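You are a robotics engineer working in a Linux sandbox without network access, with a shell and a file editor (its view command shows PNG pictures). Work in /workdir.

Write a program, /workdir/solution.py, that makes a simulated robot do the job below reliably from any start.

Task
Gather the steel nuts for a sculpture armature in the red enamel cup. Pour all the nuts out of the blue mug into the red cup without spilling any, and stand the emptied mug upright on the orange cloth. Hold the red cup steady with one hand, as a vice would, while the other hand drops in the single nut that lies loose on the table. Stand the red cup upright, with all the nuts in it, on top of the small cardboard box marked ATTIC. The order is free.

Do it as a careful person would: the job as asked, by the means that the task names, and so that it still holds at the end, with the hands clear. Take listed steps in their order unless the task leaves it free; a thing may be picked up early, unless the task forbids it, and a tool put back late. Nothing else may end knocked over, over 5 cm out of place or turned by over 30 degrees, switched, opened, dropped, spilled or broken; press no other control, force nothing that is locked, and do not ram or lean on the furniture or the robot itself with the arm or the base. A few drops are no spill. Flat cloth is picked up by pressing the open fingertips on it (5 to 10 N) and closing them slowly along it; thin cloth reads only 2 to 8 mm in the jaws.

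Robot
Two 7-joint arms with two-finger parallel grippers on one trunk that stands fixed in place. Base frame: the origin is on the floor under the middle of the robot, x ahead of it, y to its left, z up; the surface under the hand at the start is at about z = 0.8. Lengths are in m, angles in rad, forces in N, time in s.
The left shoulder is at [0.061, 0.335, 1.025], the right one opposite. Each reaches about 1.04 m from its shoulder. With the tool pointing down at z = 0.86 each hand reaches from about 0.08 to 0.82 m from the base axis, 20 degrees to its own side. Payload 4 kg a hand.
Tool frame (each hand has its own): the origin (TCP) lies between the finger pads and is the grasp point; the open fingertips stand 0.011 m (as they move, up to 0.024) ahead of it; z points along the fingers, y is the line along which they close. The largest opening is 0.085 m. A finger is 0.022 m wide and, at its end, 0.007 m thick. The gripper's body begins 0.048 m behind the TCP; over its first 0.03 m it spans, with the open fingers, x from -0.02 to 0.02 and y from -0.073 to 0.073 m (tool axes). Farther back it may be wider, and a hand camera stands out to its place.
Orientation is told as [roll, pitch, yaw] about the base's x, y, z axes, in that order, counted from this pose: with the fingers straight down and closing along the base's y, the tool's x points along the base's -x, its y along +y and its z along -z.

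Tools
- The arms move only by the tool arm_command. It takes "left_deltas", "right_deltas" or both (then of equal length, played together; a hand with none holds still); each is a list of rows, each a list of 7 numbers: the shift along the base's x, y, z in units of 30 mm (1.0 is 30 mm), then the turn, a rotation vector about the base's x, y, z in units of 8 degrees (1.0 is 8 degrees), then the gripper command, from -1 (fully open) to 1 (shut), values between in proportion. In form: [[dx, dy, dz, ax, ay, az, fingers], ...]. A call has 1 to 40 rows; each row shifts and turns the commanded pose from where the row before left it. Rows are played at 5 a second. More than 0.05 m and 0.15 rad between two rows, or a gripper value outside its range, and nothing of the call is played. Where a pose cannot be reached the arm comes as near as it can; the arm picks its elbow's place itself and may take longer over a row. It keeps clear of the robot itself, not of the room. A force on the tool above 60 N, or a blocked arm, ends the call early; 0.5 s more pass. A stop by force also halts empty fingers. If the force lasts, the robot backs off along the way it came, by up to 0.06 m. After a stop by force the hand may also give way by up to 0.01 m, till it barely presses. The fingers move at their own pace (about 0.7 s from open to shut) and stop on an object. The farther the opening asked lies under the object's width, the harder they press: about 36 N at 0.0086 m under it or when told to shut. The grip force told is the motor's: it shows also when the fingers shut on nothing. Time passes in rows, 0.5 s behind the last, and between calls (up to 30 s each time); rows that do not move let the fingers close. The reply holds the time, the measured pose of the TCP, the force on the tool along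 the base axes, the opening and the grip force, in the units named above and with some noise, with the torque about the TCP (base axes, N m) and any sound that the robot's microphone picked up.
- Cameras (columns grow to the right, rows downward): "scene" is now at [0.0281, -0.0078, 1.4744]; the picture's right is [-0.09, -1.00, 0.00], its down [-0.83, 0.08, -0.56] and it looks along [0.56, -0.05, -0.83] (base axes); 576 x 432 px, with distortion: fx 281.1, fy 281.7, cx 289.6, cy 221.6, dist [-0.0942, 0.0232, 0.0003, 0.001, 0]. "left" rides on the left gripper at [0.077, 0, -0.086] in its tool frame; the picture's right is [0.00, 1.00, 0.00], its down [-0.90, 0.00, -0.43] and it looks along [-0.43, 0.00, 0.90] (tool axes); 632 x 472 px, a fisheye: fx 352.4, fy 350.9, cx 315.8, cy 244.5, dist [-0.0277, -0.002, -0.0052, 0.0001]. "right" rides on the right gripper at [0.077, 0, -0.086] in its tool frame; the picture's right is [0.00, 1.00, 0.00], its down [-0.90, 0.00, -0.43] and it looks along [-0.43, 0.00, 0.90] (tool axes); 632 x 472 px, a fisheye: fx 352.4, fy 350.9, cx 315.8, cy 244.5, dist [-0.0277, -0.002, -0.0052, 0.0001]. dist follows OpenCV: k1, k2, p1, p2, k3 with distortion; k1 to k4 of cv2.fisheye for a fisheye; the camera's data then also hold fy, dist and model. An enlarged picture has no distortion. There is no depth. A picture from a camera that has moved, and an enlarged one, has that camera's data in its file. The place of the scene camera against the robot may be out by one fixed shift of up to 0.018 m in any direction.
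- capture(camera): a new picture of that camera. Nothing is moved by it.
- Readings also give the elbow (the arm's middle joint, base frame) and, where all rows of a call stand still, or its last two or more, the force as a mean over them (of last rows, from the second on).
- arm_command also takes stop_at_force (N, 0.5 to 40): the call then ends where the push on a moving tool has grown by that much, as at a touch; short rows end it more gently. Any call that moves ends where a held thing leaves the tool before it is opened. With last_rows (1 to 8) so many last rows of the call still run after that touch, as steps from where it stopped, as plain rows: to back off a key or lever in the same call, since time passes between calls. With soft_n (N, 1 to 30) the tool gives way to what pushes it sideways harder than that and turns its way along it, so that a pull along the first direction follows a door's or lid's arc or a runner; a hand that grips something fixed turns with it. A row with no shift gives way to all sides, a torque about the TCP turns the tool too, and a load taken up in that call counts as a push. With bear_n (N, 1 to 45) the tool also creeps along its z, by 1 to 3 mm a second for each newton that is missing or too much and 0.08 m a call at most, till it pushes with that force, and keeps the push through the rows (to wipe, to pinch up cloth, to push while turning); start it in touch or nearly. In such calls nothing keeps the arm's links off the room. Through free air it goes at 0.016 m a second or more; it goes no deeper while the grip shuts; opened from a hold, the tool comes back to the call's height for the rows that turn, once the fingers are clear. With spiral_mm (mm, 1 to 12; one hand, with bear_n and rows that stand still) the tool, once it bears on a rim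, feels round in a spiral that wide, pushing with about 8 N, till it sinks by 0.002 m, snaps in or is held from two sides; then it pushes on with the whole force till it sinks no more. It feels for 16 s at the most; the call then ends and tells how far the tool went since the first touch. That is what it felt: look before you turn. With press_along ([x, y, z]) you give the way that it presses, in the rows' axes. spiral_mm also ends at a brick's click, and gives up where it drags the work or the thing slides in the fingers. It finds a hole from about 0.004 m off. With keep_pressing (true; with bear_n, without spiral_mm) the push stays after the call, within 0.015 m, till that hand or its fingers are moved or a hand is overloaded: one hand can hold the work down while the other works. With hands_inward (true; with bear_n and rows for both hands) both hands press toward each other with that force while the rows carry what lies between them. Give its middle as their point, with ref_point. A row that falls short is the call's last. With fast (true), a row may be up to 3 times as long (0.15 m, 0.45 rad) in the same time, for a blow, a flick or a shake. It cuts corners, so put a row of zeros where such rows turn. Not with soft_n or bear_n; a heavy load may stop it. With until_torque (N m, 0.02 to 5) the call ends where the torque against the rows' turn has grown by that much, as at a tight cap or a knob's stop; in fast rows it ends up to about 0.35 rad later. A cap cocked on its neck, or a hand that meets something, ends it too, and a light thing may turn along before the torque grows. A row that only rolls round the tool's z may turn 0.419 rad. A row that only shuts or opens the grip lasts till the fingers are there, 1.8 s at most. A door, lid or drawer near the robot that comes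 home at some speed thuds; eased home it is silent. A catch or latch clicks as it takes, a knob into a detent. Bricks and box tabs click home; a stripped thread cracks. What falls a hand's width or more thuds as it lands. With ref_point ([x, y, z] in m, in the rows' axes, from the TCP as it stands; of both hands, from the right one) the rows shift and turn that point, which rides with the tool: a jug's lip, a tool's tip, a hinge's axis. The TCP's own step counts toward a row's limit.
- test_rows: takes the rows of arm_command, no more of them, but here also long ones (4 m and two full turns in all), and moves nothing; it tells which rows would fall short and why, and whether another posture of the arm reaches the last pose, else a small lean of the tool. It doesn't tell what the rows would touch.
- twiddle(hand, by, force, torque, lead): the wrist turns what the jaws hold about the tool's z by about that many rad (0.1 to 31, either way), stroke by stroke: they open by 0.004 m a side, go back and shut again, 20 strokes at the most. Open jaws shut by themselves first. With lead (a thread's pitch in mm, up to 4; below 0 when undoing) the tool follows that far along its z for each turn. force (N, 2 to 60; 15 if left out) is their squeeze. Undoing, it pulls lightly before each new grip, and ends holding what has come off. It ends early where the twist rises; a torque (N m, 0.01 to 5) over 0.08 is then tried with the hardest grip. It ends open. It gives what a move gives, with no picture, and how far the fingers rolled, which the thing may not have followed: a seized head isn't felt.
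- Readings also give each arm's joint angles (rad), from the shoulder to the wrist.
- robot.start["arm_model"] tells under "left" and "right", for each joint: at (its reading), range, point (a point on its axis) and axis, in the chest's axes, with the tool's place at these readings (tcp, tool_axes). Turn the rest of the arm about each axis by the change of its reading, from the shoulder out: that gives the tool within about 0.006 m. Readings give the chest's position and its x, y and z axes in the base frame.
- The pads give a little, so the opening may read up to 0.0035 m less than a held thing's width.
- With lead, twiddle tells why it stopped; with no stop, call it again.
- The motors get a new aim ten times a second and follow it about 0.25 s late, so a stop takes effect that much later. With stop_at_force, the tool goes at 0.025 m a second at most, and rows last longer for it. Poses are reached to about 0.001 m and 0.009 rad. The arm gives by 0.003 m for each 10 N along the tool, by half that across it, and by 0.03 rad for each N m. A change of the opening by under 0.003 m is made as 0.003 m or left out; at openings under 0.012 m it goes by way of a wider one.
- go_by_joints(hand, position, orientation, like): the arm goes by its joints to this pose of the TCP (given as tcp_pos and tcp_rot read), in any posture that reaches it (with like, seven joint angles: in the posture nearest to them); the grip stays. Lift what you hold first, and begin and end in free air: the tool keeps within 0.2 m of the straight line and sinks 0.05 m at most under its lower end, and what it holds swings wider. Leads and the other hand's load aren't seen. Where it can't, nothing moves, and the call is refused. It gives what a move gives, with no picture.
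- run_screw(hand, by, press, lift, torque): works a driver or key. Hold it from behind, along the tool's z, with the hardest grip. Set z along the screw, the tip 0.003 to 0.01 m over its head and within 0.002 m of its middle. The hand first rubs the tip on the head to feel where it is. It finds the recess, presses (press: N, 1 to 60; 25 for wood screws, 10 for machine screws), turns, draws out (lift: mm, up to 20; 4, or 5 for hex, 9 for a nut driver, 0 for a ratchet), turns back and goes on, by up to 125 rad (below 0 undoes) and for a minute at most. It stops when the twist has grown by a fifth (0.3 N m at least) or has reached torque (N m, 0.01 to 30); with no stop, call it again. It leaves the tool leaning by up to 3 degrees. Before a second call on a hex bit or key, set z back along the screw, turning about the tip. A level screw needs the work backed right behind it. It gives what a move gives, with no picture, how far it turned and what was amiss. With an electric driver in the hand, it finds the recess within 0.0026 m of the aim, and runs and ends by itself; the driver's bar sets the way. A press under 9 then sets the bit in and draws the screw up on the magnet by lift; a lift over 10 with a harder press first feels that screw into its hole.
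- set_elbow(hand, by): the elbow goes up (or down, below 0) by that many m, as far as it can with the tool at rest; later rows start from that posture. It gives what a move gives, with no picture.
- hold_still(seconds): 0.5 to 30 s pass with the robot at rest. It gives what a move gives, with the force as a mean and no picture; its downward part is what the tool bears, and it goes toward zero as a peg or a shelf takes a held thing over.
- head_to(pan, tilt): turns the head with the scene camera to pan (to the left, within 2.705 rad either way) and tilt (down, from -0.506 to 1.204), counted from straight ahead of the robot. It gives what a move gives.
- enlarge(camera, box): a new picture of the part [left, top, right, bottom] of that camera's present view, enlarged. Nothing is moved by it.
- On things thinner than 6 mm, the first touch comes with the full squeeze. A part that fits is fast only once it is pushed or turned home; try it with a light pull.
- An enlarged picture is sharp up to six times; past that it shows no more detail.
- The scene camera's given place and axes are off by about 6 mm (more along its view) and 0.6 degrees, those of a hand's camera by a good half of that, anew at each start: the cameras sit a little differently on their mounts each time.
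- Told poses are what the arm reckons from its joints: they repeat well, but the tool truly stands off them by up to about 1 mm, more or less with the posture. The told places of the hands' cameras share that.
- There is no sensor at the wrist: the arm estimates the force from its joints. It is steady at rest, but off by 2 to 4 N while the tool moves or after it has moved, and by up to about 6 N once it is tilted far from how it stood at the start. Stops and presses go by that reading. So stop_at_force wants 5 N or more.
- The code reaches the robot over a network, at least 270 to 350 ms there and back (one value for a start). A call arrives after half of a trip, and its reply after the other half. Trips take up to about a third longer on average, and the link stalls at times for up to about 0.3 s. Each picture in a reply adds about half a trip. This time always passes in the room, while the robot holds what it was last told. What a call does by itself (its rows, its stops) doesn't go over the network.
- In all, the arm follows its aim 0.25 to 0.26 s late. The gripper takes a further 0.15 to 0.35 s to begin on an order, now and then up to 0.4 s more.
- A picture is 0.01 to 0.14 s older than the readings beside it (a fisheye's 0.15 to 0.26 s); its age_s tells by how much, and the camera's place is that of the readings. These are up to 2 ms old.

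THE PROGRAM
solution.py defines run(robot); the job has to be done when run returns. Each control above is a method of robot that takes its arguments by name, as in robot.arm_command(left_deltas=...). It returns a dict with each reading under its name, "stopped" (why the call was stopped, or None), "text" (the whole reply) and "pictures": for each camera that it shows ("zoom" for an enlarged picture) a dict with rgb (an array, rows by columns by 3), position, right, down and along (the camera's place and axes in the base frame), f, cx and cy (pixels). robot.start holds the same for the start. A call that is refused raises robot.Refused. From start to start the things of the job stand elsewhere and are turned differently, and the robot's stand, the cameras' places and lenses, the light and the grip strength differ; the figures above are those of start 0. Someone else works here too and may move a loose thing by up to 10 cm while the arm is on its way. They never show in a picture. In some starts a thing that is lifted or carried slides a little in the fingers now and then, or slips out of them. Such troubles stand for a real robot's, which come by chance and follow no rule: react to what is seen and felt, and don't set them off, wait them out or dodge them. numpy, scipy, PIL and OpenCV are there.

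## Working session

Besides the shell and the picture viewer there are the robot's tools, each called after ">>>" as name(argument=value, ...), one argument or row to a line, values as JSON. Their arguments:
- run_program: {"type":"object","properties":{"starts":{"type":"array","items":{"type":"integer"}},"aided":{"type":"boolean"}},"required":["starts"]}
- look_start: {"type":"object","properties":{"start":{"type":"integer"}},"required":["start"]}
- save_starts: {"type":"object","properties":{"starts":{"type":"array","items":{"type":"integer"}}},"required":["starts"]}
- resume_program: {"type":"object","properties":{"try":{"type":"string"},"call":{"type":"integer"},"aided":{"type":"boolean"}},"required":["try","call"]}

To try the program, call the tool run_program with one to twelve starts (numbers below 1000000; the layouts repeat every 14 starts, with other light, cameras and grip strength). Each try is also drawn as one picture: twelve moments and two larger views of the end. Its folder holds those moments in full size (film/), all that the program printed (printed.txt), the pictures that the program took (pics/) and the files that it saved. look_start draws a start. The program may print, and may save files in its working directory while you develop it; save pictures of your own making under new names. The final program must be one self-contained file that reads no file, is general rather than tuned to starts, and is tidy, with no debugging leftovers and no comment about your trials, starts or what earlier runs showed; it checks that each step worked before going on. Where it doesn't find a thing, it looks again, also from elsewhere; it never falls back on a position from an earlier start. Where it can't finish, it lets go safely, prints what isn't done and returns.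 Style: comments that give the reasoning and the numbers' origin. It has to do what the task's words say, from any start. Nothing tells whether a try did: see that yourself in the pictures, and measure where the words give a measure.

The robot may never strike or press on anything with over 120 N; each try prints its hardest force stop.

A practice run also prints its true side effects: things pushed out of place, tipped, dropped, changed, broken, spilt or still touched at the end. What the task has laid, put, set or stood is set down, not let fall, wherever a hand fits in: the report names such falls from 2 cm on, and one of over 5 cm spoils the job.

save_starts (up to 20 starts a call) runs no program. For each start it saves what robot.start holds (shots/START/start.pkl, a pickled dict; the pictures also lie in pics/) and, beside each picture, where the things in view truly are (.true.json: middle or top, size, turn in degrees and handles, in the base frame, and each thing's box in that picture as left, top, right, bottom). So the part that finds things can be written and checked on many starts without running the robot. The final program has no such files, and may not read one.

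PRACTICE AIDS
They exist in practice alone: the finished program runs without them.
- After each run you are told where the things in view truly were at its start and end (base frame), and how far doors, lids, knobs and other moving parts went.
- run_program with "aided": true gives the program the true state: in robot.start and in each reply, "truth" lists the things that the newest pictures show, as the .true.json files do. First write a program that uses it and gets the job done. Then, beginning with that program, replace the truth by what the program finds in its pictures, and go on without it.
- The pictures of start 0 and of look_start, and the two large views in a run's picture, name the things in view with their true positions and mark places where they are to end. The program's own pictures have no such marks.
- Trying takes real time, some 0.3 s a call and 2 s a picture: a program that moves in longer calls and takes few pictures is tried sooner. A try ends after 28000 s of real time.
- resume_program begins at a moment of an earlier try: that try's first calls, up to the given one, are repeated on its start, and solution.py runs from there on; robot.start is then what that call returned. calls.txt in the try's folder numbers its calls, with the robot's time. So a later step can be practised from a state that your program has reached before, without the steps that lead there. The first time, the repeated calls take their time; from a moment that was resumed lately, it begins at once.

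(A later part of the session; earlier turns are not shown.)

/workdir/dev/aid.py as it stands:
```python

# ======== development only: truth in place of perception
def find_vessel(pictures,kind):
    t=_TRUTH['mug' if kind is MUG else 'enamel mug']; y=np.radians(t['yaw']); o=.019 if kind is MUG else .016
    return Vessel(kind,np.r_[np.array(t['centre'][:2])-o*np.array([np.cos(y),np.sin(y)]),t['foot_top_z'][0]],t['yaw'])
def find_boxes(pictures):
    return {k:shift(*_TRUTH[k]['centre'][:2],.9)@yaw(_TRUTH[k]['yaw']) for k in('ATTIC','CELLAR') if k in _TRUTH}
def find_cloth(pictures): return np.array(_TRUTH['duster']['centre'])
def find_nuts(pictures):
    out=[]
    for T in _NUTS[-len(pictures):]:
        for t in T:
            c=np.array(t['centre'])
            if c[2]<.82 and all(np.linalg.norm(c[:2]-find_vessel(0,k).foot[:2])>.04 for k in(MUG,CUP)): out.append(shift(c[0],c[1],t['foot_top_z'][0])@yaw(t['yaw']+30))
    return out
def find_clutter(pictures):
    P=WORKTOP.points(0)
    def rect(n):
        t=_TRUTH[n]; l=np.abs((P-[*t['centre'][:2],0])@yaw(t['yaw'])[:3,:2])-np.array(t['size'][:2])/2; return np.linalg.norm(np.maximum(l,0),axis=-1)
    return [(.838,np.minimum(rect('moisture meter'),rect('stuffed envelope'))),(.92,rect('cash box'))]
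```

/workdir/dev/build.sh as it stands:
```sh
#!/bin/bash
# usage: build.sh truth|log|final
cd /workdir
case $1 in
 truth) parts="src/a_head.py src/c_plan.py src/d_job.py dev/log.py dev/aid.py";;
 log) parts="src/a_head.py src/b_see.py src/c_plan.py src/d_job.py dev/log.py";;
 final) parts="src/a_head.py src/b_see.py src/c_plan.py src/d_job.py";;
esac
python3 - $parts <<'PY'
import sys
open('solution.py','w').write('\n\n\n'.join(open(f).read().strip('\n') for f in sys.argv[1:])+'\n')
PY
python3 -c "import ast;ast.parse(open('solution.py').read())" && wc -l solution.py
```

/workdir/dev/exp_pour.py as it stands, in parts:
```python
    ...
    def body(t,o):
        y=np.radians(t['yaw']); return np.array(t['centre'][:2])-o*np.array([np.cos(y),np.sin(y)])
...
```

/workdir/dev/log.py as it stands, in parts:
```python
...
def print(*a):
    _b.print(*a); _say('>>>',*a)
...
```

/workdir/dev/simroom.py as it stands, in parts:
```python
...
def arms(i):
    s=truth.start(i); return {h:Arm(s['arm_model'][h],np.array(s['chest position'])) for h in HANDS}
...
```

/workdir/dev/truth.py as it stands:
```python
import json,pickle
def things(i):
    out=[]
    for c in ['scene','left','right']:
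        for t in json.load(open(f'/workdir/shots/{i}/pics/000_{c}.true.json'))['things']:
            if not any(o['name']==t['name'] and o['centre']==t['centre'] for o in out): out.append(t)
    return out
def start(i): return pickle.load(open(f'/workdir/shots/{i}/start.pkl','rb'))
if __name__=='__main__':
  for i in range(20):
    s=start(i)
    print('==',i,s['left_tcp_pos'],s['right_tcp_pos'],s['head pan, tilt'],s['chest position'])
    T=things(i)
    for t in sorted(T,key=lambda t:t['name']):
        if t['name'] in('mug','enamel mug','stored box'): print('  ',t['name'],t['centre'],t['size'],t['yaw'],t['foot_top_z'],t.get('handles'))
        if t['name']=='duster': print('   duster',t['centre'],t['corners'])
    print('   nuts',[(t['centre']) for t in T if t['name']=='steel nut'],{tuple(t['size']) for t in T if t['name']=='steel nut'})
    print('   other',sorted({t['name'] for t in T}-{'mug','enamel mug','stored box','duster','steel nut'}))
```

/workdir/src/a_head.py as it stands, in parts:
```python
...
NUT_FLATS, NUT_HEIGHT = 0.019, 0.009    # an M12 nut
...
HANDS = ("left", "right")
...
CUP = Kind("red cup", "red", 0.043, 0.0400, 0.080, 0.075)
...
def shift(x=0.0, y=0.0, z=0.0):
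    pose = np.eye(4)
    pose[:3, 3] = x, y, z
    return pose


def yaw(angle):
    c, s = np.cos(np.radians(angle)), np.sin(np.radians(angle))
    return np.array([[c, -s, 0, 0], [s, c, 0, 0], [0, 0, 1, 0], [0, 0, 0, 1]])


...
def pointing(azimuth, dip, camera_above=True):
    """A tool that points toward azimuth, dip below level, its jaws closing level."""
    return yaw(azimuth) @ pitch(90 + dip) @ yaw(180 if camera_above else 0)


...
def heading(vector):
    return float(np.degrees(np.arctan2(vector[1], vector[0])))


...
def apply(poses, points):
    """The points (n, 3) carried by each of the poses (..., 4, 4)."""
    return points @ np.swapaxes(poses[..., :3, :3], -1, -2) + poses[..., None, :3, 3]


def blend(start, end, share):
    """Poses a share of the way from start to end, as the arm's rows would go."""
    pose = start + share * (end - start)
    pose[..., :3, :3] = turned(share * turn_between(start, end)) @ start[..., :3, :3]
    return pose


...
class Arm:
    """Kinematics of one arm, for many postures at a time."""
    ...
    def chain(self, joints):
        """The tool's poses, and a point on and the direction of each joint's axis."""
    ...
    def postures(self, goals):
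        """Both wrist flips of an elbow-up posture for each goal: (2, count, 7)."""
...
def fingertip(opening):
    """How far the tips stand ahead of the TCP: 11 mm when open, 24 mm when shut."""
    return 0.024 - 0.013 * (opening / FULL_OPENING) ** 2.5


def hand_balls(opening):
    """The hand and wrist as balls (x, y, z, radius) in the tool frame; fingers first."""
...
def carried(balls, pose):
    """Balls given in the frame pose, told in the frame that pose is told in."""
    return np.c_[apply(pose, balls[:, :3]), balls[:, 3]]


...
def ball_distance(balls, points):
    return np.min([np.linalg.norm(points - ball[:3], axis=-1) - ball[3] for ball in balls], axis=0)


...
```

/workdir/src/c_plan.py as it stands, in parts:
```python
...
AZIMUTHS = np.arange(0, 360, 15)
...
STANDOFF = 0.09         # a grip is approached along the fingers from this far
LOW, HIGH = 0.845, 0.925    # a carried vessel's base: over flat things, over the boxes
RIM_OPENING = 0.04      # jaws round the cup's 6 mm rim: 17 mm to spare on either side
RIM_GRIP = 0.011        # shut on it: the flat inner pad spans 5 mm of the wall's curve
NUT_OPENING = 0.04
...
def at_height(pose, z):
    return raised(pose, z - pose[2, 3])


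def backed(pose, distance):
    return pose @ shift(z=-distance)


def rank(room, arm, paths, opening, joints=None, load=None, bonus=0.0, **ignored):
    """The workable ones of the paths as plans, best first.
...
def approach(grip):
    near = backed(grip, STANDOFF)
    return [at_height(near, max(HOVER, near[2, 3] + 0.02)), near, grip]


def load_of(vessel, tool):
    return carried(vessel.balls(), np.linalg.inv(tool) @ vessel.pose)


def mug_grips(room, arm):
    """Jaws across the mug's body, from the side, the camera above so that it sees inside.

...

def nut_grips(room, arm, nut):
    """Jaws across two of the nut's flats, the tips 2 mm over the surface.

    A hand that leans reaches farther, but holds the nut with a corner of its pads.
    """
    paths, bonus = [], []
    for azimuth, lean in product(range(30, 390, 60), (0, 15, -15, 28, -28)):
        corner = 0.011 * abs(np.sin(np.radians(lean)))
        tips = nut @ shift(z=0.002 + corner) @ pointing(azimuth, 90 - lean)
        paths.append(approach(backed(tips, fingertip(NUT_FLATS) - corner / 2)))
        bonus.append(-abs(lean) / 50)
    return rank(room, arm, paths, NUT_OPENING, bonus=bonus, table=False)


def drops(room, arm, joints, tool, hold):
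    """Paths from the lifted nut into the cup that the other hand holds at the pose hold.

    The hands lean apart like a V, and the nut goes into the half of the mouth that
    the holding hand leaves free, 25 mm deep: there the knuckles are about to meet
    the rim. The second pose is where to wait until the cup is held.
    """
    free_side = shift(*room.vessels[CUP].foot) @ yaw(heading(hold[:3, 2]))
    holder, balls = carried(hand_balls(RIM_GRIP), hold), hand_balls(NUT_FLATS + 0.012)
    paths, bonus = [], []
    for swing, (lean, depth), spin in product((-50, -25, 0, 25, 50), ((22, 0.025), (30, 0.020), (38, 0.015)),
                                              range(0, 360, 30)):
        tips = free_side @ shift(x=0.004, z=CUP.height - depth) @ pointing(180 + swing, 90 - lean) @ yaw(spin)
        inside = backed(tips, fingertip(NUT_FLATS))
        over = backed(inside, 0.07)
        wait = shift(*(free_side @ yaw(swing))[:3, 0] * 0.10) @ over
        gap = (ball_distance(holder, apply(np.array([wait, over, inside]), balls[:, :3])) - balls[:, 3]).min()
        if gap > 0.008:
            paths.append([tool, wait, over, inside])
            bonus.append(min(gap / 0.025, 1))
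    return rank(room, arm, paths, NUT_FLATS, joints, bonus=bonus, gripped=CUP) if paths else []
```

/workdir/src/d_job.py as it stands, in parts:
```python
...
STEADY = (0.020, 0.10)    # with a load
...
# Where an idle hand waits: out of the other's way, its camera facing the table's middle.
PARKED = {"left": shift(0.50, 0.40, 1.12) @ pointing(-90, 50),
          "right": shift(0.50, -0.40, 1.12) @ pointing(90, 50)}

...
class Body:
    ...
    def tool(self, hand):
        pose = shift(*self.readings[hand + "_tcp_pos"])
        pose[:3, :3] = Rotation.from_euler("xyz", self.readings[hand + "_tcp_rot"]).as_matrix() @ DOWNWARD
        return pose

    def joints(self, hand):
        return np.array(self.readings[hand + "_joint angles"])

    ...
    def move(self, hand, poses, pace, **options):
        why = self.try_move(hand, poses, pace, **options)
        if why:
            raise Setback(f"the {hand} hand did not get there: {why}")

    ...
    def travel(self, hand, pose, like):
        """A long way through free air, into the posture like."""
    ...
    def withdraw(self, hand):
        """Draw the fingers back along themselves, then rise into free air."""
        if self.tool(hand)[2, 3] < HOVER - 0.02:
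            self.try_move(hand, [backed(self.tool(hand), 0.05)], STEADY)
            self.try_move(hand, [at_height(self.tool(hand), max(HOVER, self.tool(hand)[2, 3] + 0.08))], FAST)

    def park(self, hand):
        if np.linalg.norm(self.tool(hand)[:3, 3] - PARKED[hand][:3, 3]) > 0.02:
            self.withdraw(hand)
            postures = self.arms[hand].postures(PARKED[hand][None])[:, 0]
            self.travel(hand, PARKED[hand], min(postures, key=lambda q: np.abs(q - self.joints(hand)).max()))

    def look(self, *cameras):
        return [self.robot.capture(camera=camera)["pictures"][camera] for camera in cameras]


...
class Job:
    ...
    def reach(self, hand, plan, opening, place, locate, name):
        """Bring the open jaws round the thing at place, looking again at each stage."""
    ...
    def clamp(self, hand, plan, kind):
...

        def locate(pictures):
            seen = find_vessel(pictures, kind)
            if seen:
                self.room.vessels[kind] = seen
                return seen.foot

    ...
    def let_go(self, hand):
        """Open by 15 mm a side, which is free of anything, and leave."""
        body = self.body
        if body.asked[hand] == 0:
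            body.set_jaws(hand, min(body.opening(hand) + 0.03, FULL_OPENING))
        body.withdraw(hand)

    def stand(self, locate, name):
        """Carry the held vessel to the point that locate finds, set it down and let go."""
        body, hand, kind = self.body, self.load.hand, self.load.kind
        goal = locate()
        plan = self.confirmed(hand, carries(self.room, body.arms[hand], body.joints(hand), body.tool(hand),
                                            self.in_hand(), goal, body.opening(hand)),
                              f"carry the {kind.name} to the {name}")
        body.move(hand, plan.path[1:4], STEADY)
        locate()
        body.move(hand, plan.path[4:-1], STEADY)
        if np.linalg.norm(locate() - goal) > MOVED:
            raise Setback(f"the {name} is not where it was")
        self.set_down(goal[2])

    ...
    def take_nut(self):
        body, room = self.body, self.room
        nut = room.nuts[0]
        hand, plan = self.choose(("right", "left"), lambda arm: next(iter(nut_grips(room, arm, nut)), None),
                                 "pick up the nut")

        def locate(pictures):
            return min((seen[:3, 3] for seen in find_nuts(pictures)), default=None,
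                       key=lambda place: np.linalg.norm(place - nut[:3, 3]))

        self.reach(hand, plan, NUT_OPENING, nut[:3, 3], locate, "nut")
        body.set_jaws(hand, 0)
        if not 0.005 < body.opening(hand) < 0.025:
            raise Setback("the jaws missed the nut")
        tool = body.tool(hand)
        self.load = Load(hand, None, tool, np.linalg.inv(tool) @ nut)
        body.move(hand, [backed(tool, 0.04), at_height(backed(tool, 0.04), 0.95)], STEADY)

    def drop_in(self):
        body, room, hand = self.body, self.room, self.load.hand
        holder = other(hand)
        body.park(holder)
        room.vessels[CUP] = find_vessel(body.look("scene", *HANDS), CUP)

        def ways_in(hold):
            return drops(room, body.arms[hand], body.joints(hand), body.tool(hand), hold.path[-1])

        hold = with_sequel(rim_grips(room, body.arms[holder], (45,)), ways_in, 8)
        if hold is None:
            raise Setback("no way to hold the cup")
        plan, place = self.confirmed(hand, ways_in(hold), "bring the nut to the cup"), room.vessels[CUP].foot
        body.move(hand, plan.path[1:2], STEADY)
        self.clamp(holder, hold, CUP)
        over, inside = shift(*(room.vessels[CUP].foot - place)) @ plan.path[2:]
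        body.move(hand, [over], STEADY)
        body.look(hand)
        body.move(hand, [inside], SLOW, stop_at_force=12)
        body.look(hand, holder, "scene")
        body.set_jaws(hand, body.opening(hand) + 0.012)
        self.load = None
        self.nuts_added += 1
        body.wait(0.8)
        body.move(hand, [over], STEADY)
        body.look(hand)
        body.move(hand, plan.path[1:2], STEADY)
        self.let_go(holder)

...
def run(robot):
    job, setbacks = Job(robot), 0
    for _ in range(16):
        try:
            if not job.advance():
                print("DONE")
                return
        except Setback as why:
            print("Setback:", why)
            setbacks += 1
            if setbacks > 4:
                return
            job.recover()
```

View /workdir/dev/m.png

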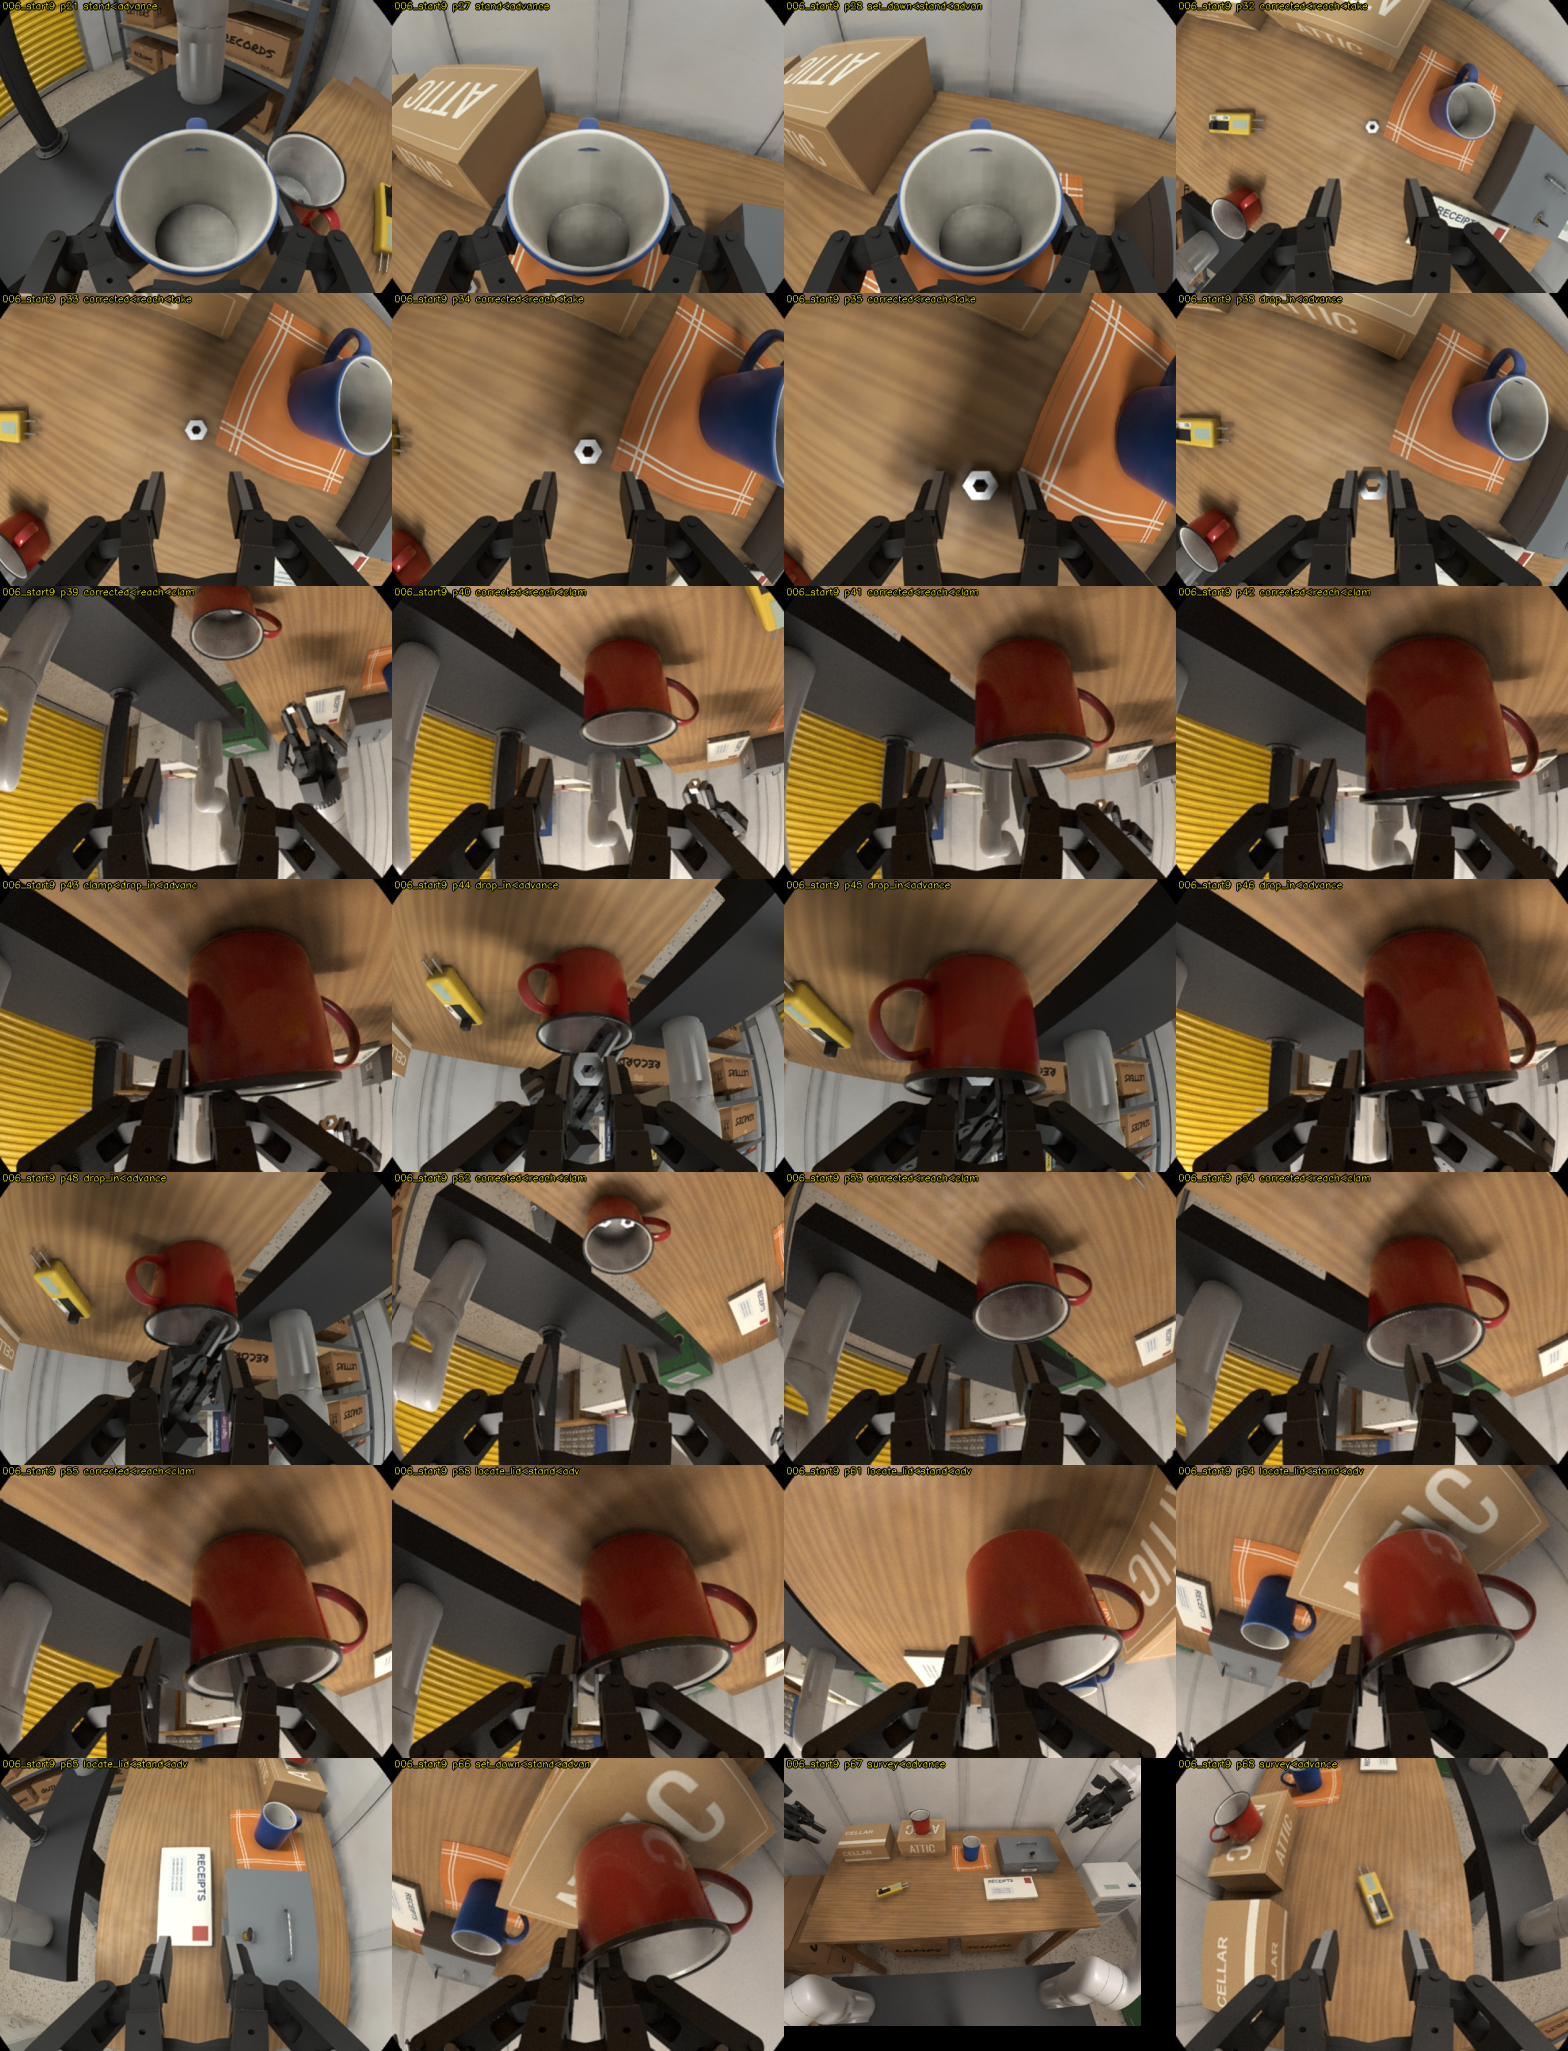

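```bash
cd /workdir; grep -h "set_jaws<take_nut" runs/006*/log.txt | sed 's/.*gap \([0-9.]*\).*/\1/' | tr '\n' ' '; echo; cat dev/simroom.py; cat > dev/t9.py <<'EOF'
import sys; sys.path.insert(0,'dev')
exec(open('src/a_head.py').read()); exec(open('src/c_plan.py').read())
from truth import *
s=start(0); arms={h:Arm(s['arm_model'][h],np.array(s['chest position'])) for h in HANDS}
for h,sg in(('left',1),('right',-1)):
  for P in [shift(.5,sg*.4,1.12)@pointing(-sg*90,50),shift(.5,sg*.4,1.12)@pointing(-sg*90,30),shift(.48,sg*.42,1.12)@pointing(-sg*80,32),shift(.45,sg*.42,1.12)@pointing(-sg*75,32),shift(.35,sg*.1,1.1)@pointing(-sg*30,65),shift(.6,sg*.1,1.1)@pointing(-sg*60,65)]:
    Q=arms[h].postures(P[None])[:,0]; T=arms[h].chain(Q)[0]
    print(h,np.round(P[:3,3],2),np.round(Q,2).tolist(),np.round(np.abs(T-P).max(),4))
print(arms['left'].limits)
EOF
python3 dev/t9.py
```

```text
0.0191 0.0187 0.0191 0.0192 0.0192 0.0187 0.0191 0.0194 0.0191 0.0191 0.0192 
import sys,time; sys.path[:0]=['dev','src']
exec(open('src/a_head.py').read()); exec(open('src/c_plan.py').read())
import truth
def make(i,rng=None):
    T=truth.things(i); g=lambda n:[t for t in T if t['name']==n]
    room=Room()
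    for kind,n,o in((MUG,'mug',.019),(CUP,'enamel mug',.016)):
        t=g(n)[0]; y=np.radians(t['yaw']); room.vessels[kind]=Vessel(kind,np.r_[np.array(t['centre'][:2])-o*np.array([np.cos(y),np.sin(y)]),.8],t['yaw'])
    b=g('stored box')[0]; room.boxes['ATTIC']=shift(*b['centre'][:2],.9)@yaw(b['yaw'])
    m=g('moisture meter')[0]['centre']; e=g('stuffed envelope')[0]['centre']; k=g('cash box key')
    cloth=np.array(g('duster')[0]['centre'])
    P=WORKTOP.points(0)
    def rect(c,size,a):
        l=np.abs((P-[*c[:2],0])@yaw(a)[:3,:2])-np.array(size)/2; return np.linalg.norm(np.maximum(l,0),axis=-1)
    room.boxes['CELLAR']=shift(cloth[0]-.0,cloth[1]+.5,.9)@yaw(90)
    room.clutter=[(.838,np.minimum(rect(m,(.15,.05),-70),rect(e,(.23,.12),90))),(.92,rect([cloth[0]-.037,cloth[1]-.252],(.26,.18),90))]
    nut=np.array([t for t in g('steel nut') if t['centre'][2]<.806][0]['centre']); nut[2]=.8
    return room,cloth,nut,[t for t in g('steel nut') if t['centre'][2]<.806][0]['yaw']
def arms(i):
    s=truth.start(i); return {h:Arm(s['arm_model'][h],np.array(s['chest position'])) for h in HANDS}
def desc(T): return f'az {heading(T[:3,2]):.0f} dip {np.degrees(np.arcsin(-T[2,2])):.0f}'
left [0.5  0.4  1.12] [[-0.66, 0.52, -0.2, 1.18, -0.52, 1.78, 2.02], [-0.66, 0.52, -0.2, 1.18, 2.62, -1.78, -1.13]] 0.0
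left [0.5  0.4  1.12] [[-0.76, 0.66, -0.2, 1.2, -0.75, 1.89, 2.12], [-0.76, 0.66, -0.2, 1.2, 2.39, -1.89, -1.03]] 0.0
left [0.48 0.42 1.12] [[-0.87, 0.55, -0.2, 1.36, -0.76, 1.78, 2.12], [-0.87, 0.55, -0.2, 1.36, 2.38, -1.78, -1.02]] 0.0
left [0.45 0.42 1.12] [[-0.95, 0.46, -0.2, 1.52, -0.77, 1.73, 2.16], [-0.95, 0.46, -0.2, 1.52, 2.37, -1.73, -0.98]] 0.0
left [0.35 0.1  1.1 ] [[0.5, -0.16, -0.2, 1.92, 0.05, 0.95, -0.2], [0.5, -0.16, -0.2, 1.92, -3.09, -0.95, 2.94]] 0.0
left [0.6 0.1 1.1] [[0.12, 0.44, -0.2, 1.22, -0.23, 1.17, 0.82], [0.12, 0.44, -0.2, 1.22, 2.91, -1.17, -2.33]] 0.0
right [ 0.5  -0.4   1.12] [[-0.66, 0.52, -0.2, 1.18, -0.52, 1.78, 2.02], [-0.66, 0.52, -0.2, 1.18, 2.62, -1.78, -1.13]] 0.0
right [ 0.5  -0.4   1.12] [[-0.76, 0.66, -0.2, 1.2, -0.75, 1.89, 2.12], [-0.76, 0.66, -0.2, 1.2, 2.39, -1.89, -1.03]] 0.0
right [ 0.48 -0.42  1.12] [[-0.87, 0.55, -0.2, 1.36, -0.76, 1.78, 2.12], [-0.87, 0.55, -0.2, 1.36, 2.38, -1.78, -1.02]] 0.0
right [ 0.45 -0.42  1.12] [[-0.95, 0.46, -0.2, 1.52, -0.77, 1.73, 2.16], [-0.95, 0.46, -0.2, 1.52, 2.37, -1.73, -0.98]] 0.0
right [ 0.35 -0.1   1.1 ] [[0.5, -0.16, -0.2, 1.92, 0.05, 0.95, -0.2], [0.5, -0.16, -0.2, 1.92, -3.09, -0.95, 2.94]] 0.0
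right [ 0.6 -0.1  1.1] [[0.12, 0.44, -0.2, 1.22, -0.23, 1.17, 0.82], [0.12, 0.44, -0.2, 1.22, 2.91, -1.17, -2.33]] 0.0
[[-3.05433 -2.19911 -3.05433  0.03491 -3.05433 -2.04204 -3.05433]
 [ 3.05433  2.19911  3.05433  2.53073  3.05433  2.04204  3.05433]]
```

```bash
cd /workdir; python3 - <<'EOF'
p=open('src/c_plan.py').read()
p=p.replace("LOW, HIGH = 0.845, 0.925 ","LOW, HIGH = 0.845, 0.935 ")
p=p.replace('''def load_of(vessel, tool):
    return carried(vessel.balls(), np.linalg.inv(tool) @ vessel.pose)
''','''def load_of(vessel, tool):
    """The vessel's balls in the tool frame; its base may sag or slide down by 1 cm."""
    balls = vessel.balls()
    balls[balls[:, 2] < 0.01, 2] -= 0.01
    return carried(balls, np.linalg.inv(tool) @ vessel.pose)
''')
a=p.index('def nut_grips'); 
p=p[:a]+'''def nut_grips(room, arm, nut):
    """Jaws round the nut, the tips 2 mm over the table; it turns its flats to them by itself.

    A hand that leans reaches farther, but holds the nut with a corner of its pads.
    """
    paths, bonus = [], []
    for azimuth, lean in product(AZIMUTHS[::2], (0, 15, -15, 28, -28)):
        corner = 0.011 * abs(np.sin(np.radians(lean)))
        tips = shift(*nut) @ shift(z=0.002 + corner) @ pointing(azimuth, 90 - lean)
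        paths.append(approach(backed(tips, fingertip(NUT_FLATS) - corner / 2)))
        bonus.append(-abs(lean) / 50)
    return rank(room, arm, paths, NUT_OPENING, bonus=bonus, table=False)


def drops(room, arm, joints, tool, hold):
    """Paths from the lifted nut into the cup that the other hand holds at the pose hold.

    The hands lean apart like a V, and the nut goes into the half of the mouth that
    the holding hand leaves free, up to 25 mm deep: there the knuckles are about to
    meet the rim. The fourth pose is where to wait until the cup is held. Up to there
    the nut stays low if the way is free, so that it would not bounce far if it fell.
    """
    free_side = shift(*room.vessels[CUP].foot) @ yaw(heading(hold[:3, 2]))
    holder, balls = carried(hand_balls(RIM_GRIP), hold), hand_balls(NUT_FLATS + 0.012)
    paths, bonus = [], []
    for swing, (lean, depth), spin in product((-50, -25, 0, 25, 50), ((22, 0.025), (30, 0.020), (38, 0.015)),
                                              range(0, 360, 30)):
        tips = free_side @ shift(x=0.004, z=CUP.height - depth) @ pointing(180 + swing, 90 - lean) @ yaw(spin)
        inside = backed(tips, fingertip(NUT_FLATS))
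        over = backed(inside, 0.07)
        beside = shift(*(free_side @ yaw(swing))[:3, 0] * 0.10) @ over
        gap = (ball_distance(holder, apply(np.array([beside, over, inside]), balls[:, :3])) - balls[:, 3]).min()
        if gap < 0.008:
            continue
        for low_share in (0, 0.5, 1):
            rising = blend(tool, at_height(beside, tool[2, 3]), low_share)
            waiting = rising if low_share == 1 else beside
            paths.append([tool, rising, at_height(rising, waiting[2, 3]), waiting, beside, over, inside])
            bonus.append(min(gap / 0.025, 1) + 0.4 * low_share)
    return rank(room, arm, paths, NUT_FLATS, joints, bonus=bonus, gripped=CUP) if paths else []
'''
open('src/c_plan.py','w').write(p)

s=open('src/d_job.py').read()
s=s.replace('''PARKED = {"left": shift(0.50, 0.40, 1.12) @ pointing(-90, 50),
          "right": shift(0.50, -0.40, 1.12) @ pointing(90, 50)}''','''PARKED = {"left": shift(0.45, 0.42, 1.12) @ pointing(-75, 32),
          "right": shift(0.45, -0.42, 1.12) @ pointing(75, 32)}
# Where a hand goes to look straight down on what is hidden from there.
LOOKOUTS = [("right", shift(0.38, -0.08, 1.12) @ pointing(20, 65)),
            ("left", shift(0.62, 0.10, 1.12) @ pointing(-30, 65))]''')
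s=s.replace('''    def park(self, hand):
        if np.linalg.norm(self.tool(hand)[:3, 3] - PARKED[hand][:3, 3]) > 0.02:
            self.withdraw(hand)
            postures = self.arms[hand].postures(PARKED[hand][None])[:, 0]
            self.travel(hand, PARKED[hand], min(postures, key=lambda q: np.abs(q - self.joints(hand)).max()))
''','''    def go_to(self, hand, pose):
        """To a pose in free air, with the wrist flipped whichever way is nearer."""
        if np.abs(self.tool(hand) - pose).max() > 0.03:
            self.withdraw(hand)
            postures = self.arms[hand].postures(pose[None])[:, 0]
            self.travel(hand, pose, min(postures, key=lambda q: np.abs(q - self.joints(hand)).max()))

    def park(self, hand):
        self.go_to(hand, PARKED[hand])
''')
s=s.replace('''        def locate(pictures):
            return min((seen[:3, 3] for seen in find_nuts(pictures)), default=None,
                       key=lambda place: np.linalg.norm(place - nut[:3, 3]))

        self.reach(hand, plan, NUT_OPENING, nut[:3, 3], locate, "nut")''','''        def locate(pictures):
            return min(find_nuts(pictures), default=None, key=lambda place: np.linalg.norm(place - nut))

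        self.reach(hand, plan, NUT_OPENING, nut, locate, "nut")''')
s=s.replace('''np.linalg.inv(tool) @ nut)
        body.move(hand, [backed(tool, 0.04), at_height(backed(tool, 0.04), 0.95)], STEADY)''','''np.linalg.inv(tool) @ shift(*nut))
        body.move(hand, [backed(tool, 0.04)], STEADY)''')
s=s.replace('''        body.move(hand, plan.path[1:2], STEADY)
        self.clamp(holder, hold, CUP)
        over, inside = shift(*(room.vessels[CUP].foot - place)) @ plan.path[2:]
        body.move(hand, [over], STEADY)''','''        body.move(hand, plan.path[1:4], STEADY)
        self.clamp(holder, hold, CUP)
        beside, over, inside = shift(*(room.vessels[CUP].foot - place)) @ plan.path[4:]
        body.move(hand, [beside, over], STEADY)''')
s=s.replace('''        body.move(hand, plan.path[1:2], STEADY)
        self.let_go(holder)''','''        body.move(hand, [beside], STEADY)
        self.let_go(holder)''')
s=s.replace('''    job, setbacks = Job(robot), 0
''','''    job, setbacks = Job(robot), 0
    for hand in HANDS: job.body.park(hand)
    for hand, pose in LOOKOUTS:
        job.body.go_to(hand, pose); job.body.look(hand); job.body.park(hand)
''')
open('src/d_job.py','w').write(s)
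a=open('dev/aid.py').read()
a=a.replace("out.append(shift(c[0],c[1],t['foot_top_z'][0])@yaw(t['yaw']+30))","out.append(np.r_[c[:2],t['foot_top_z'][0]])")
open('dev/aid.py','w').write(a)
EOF
dev/build.sh truth
```

```text
970 solution.py
```

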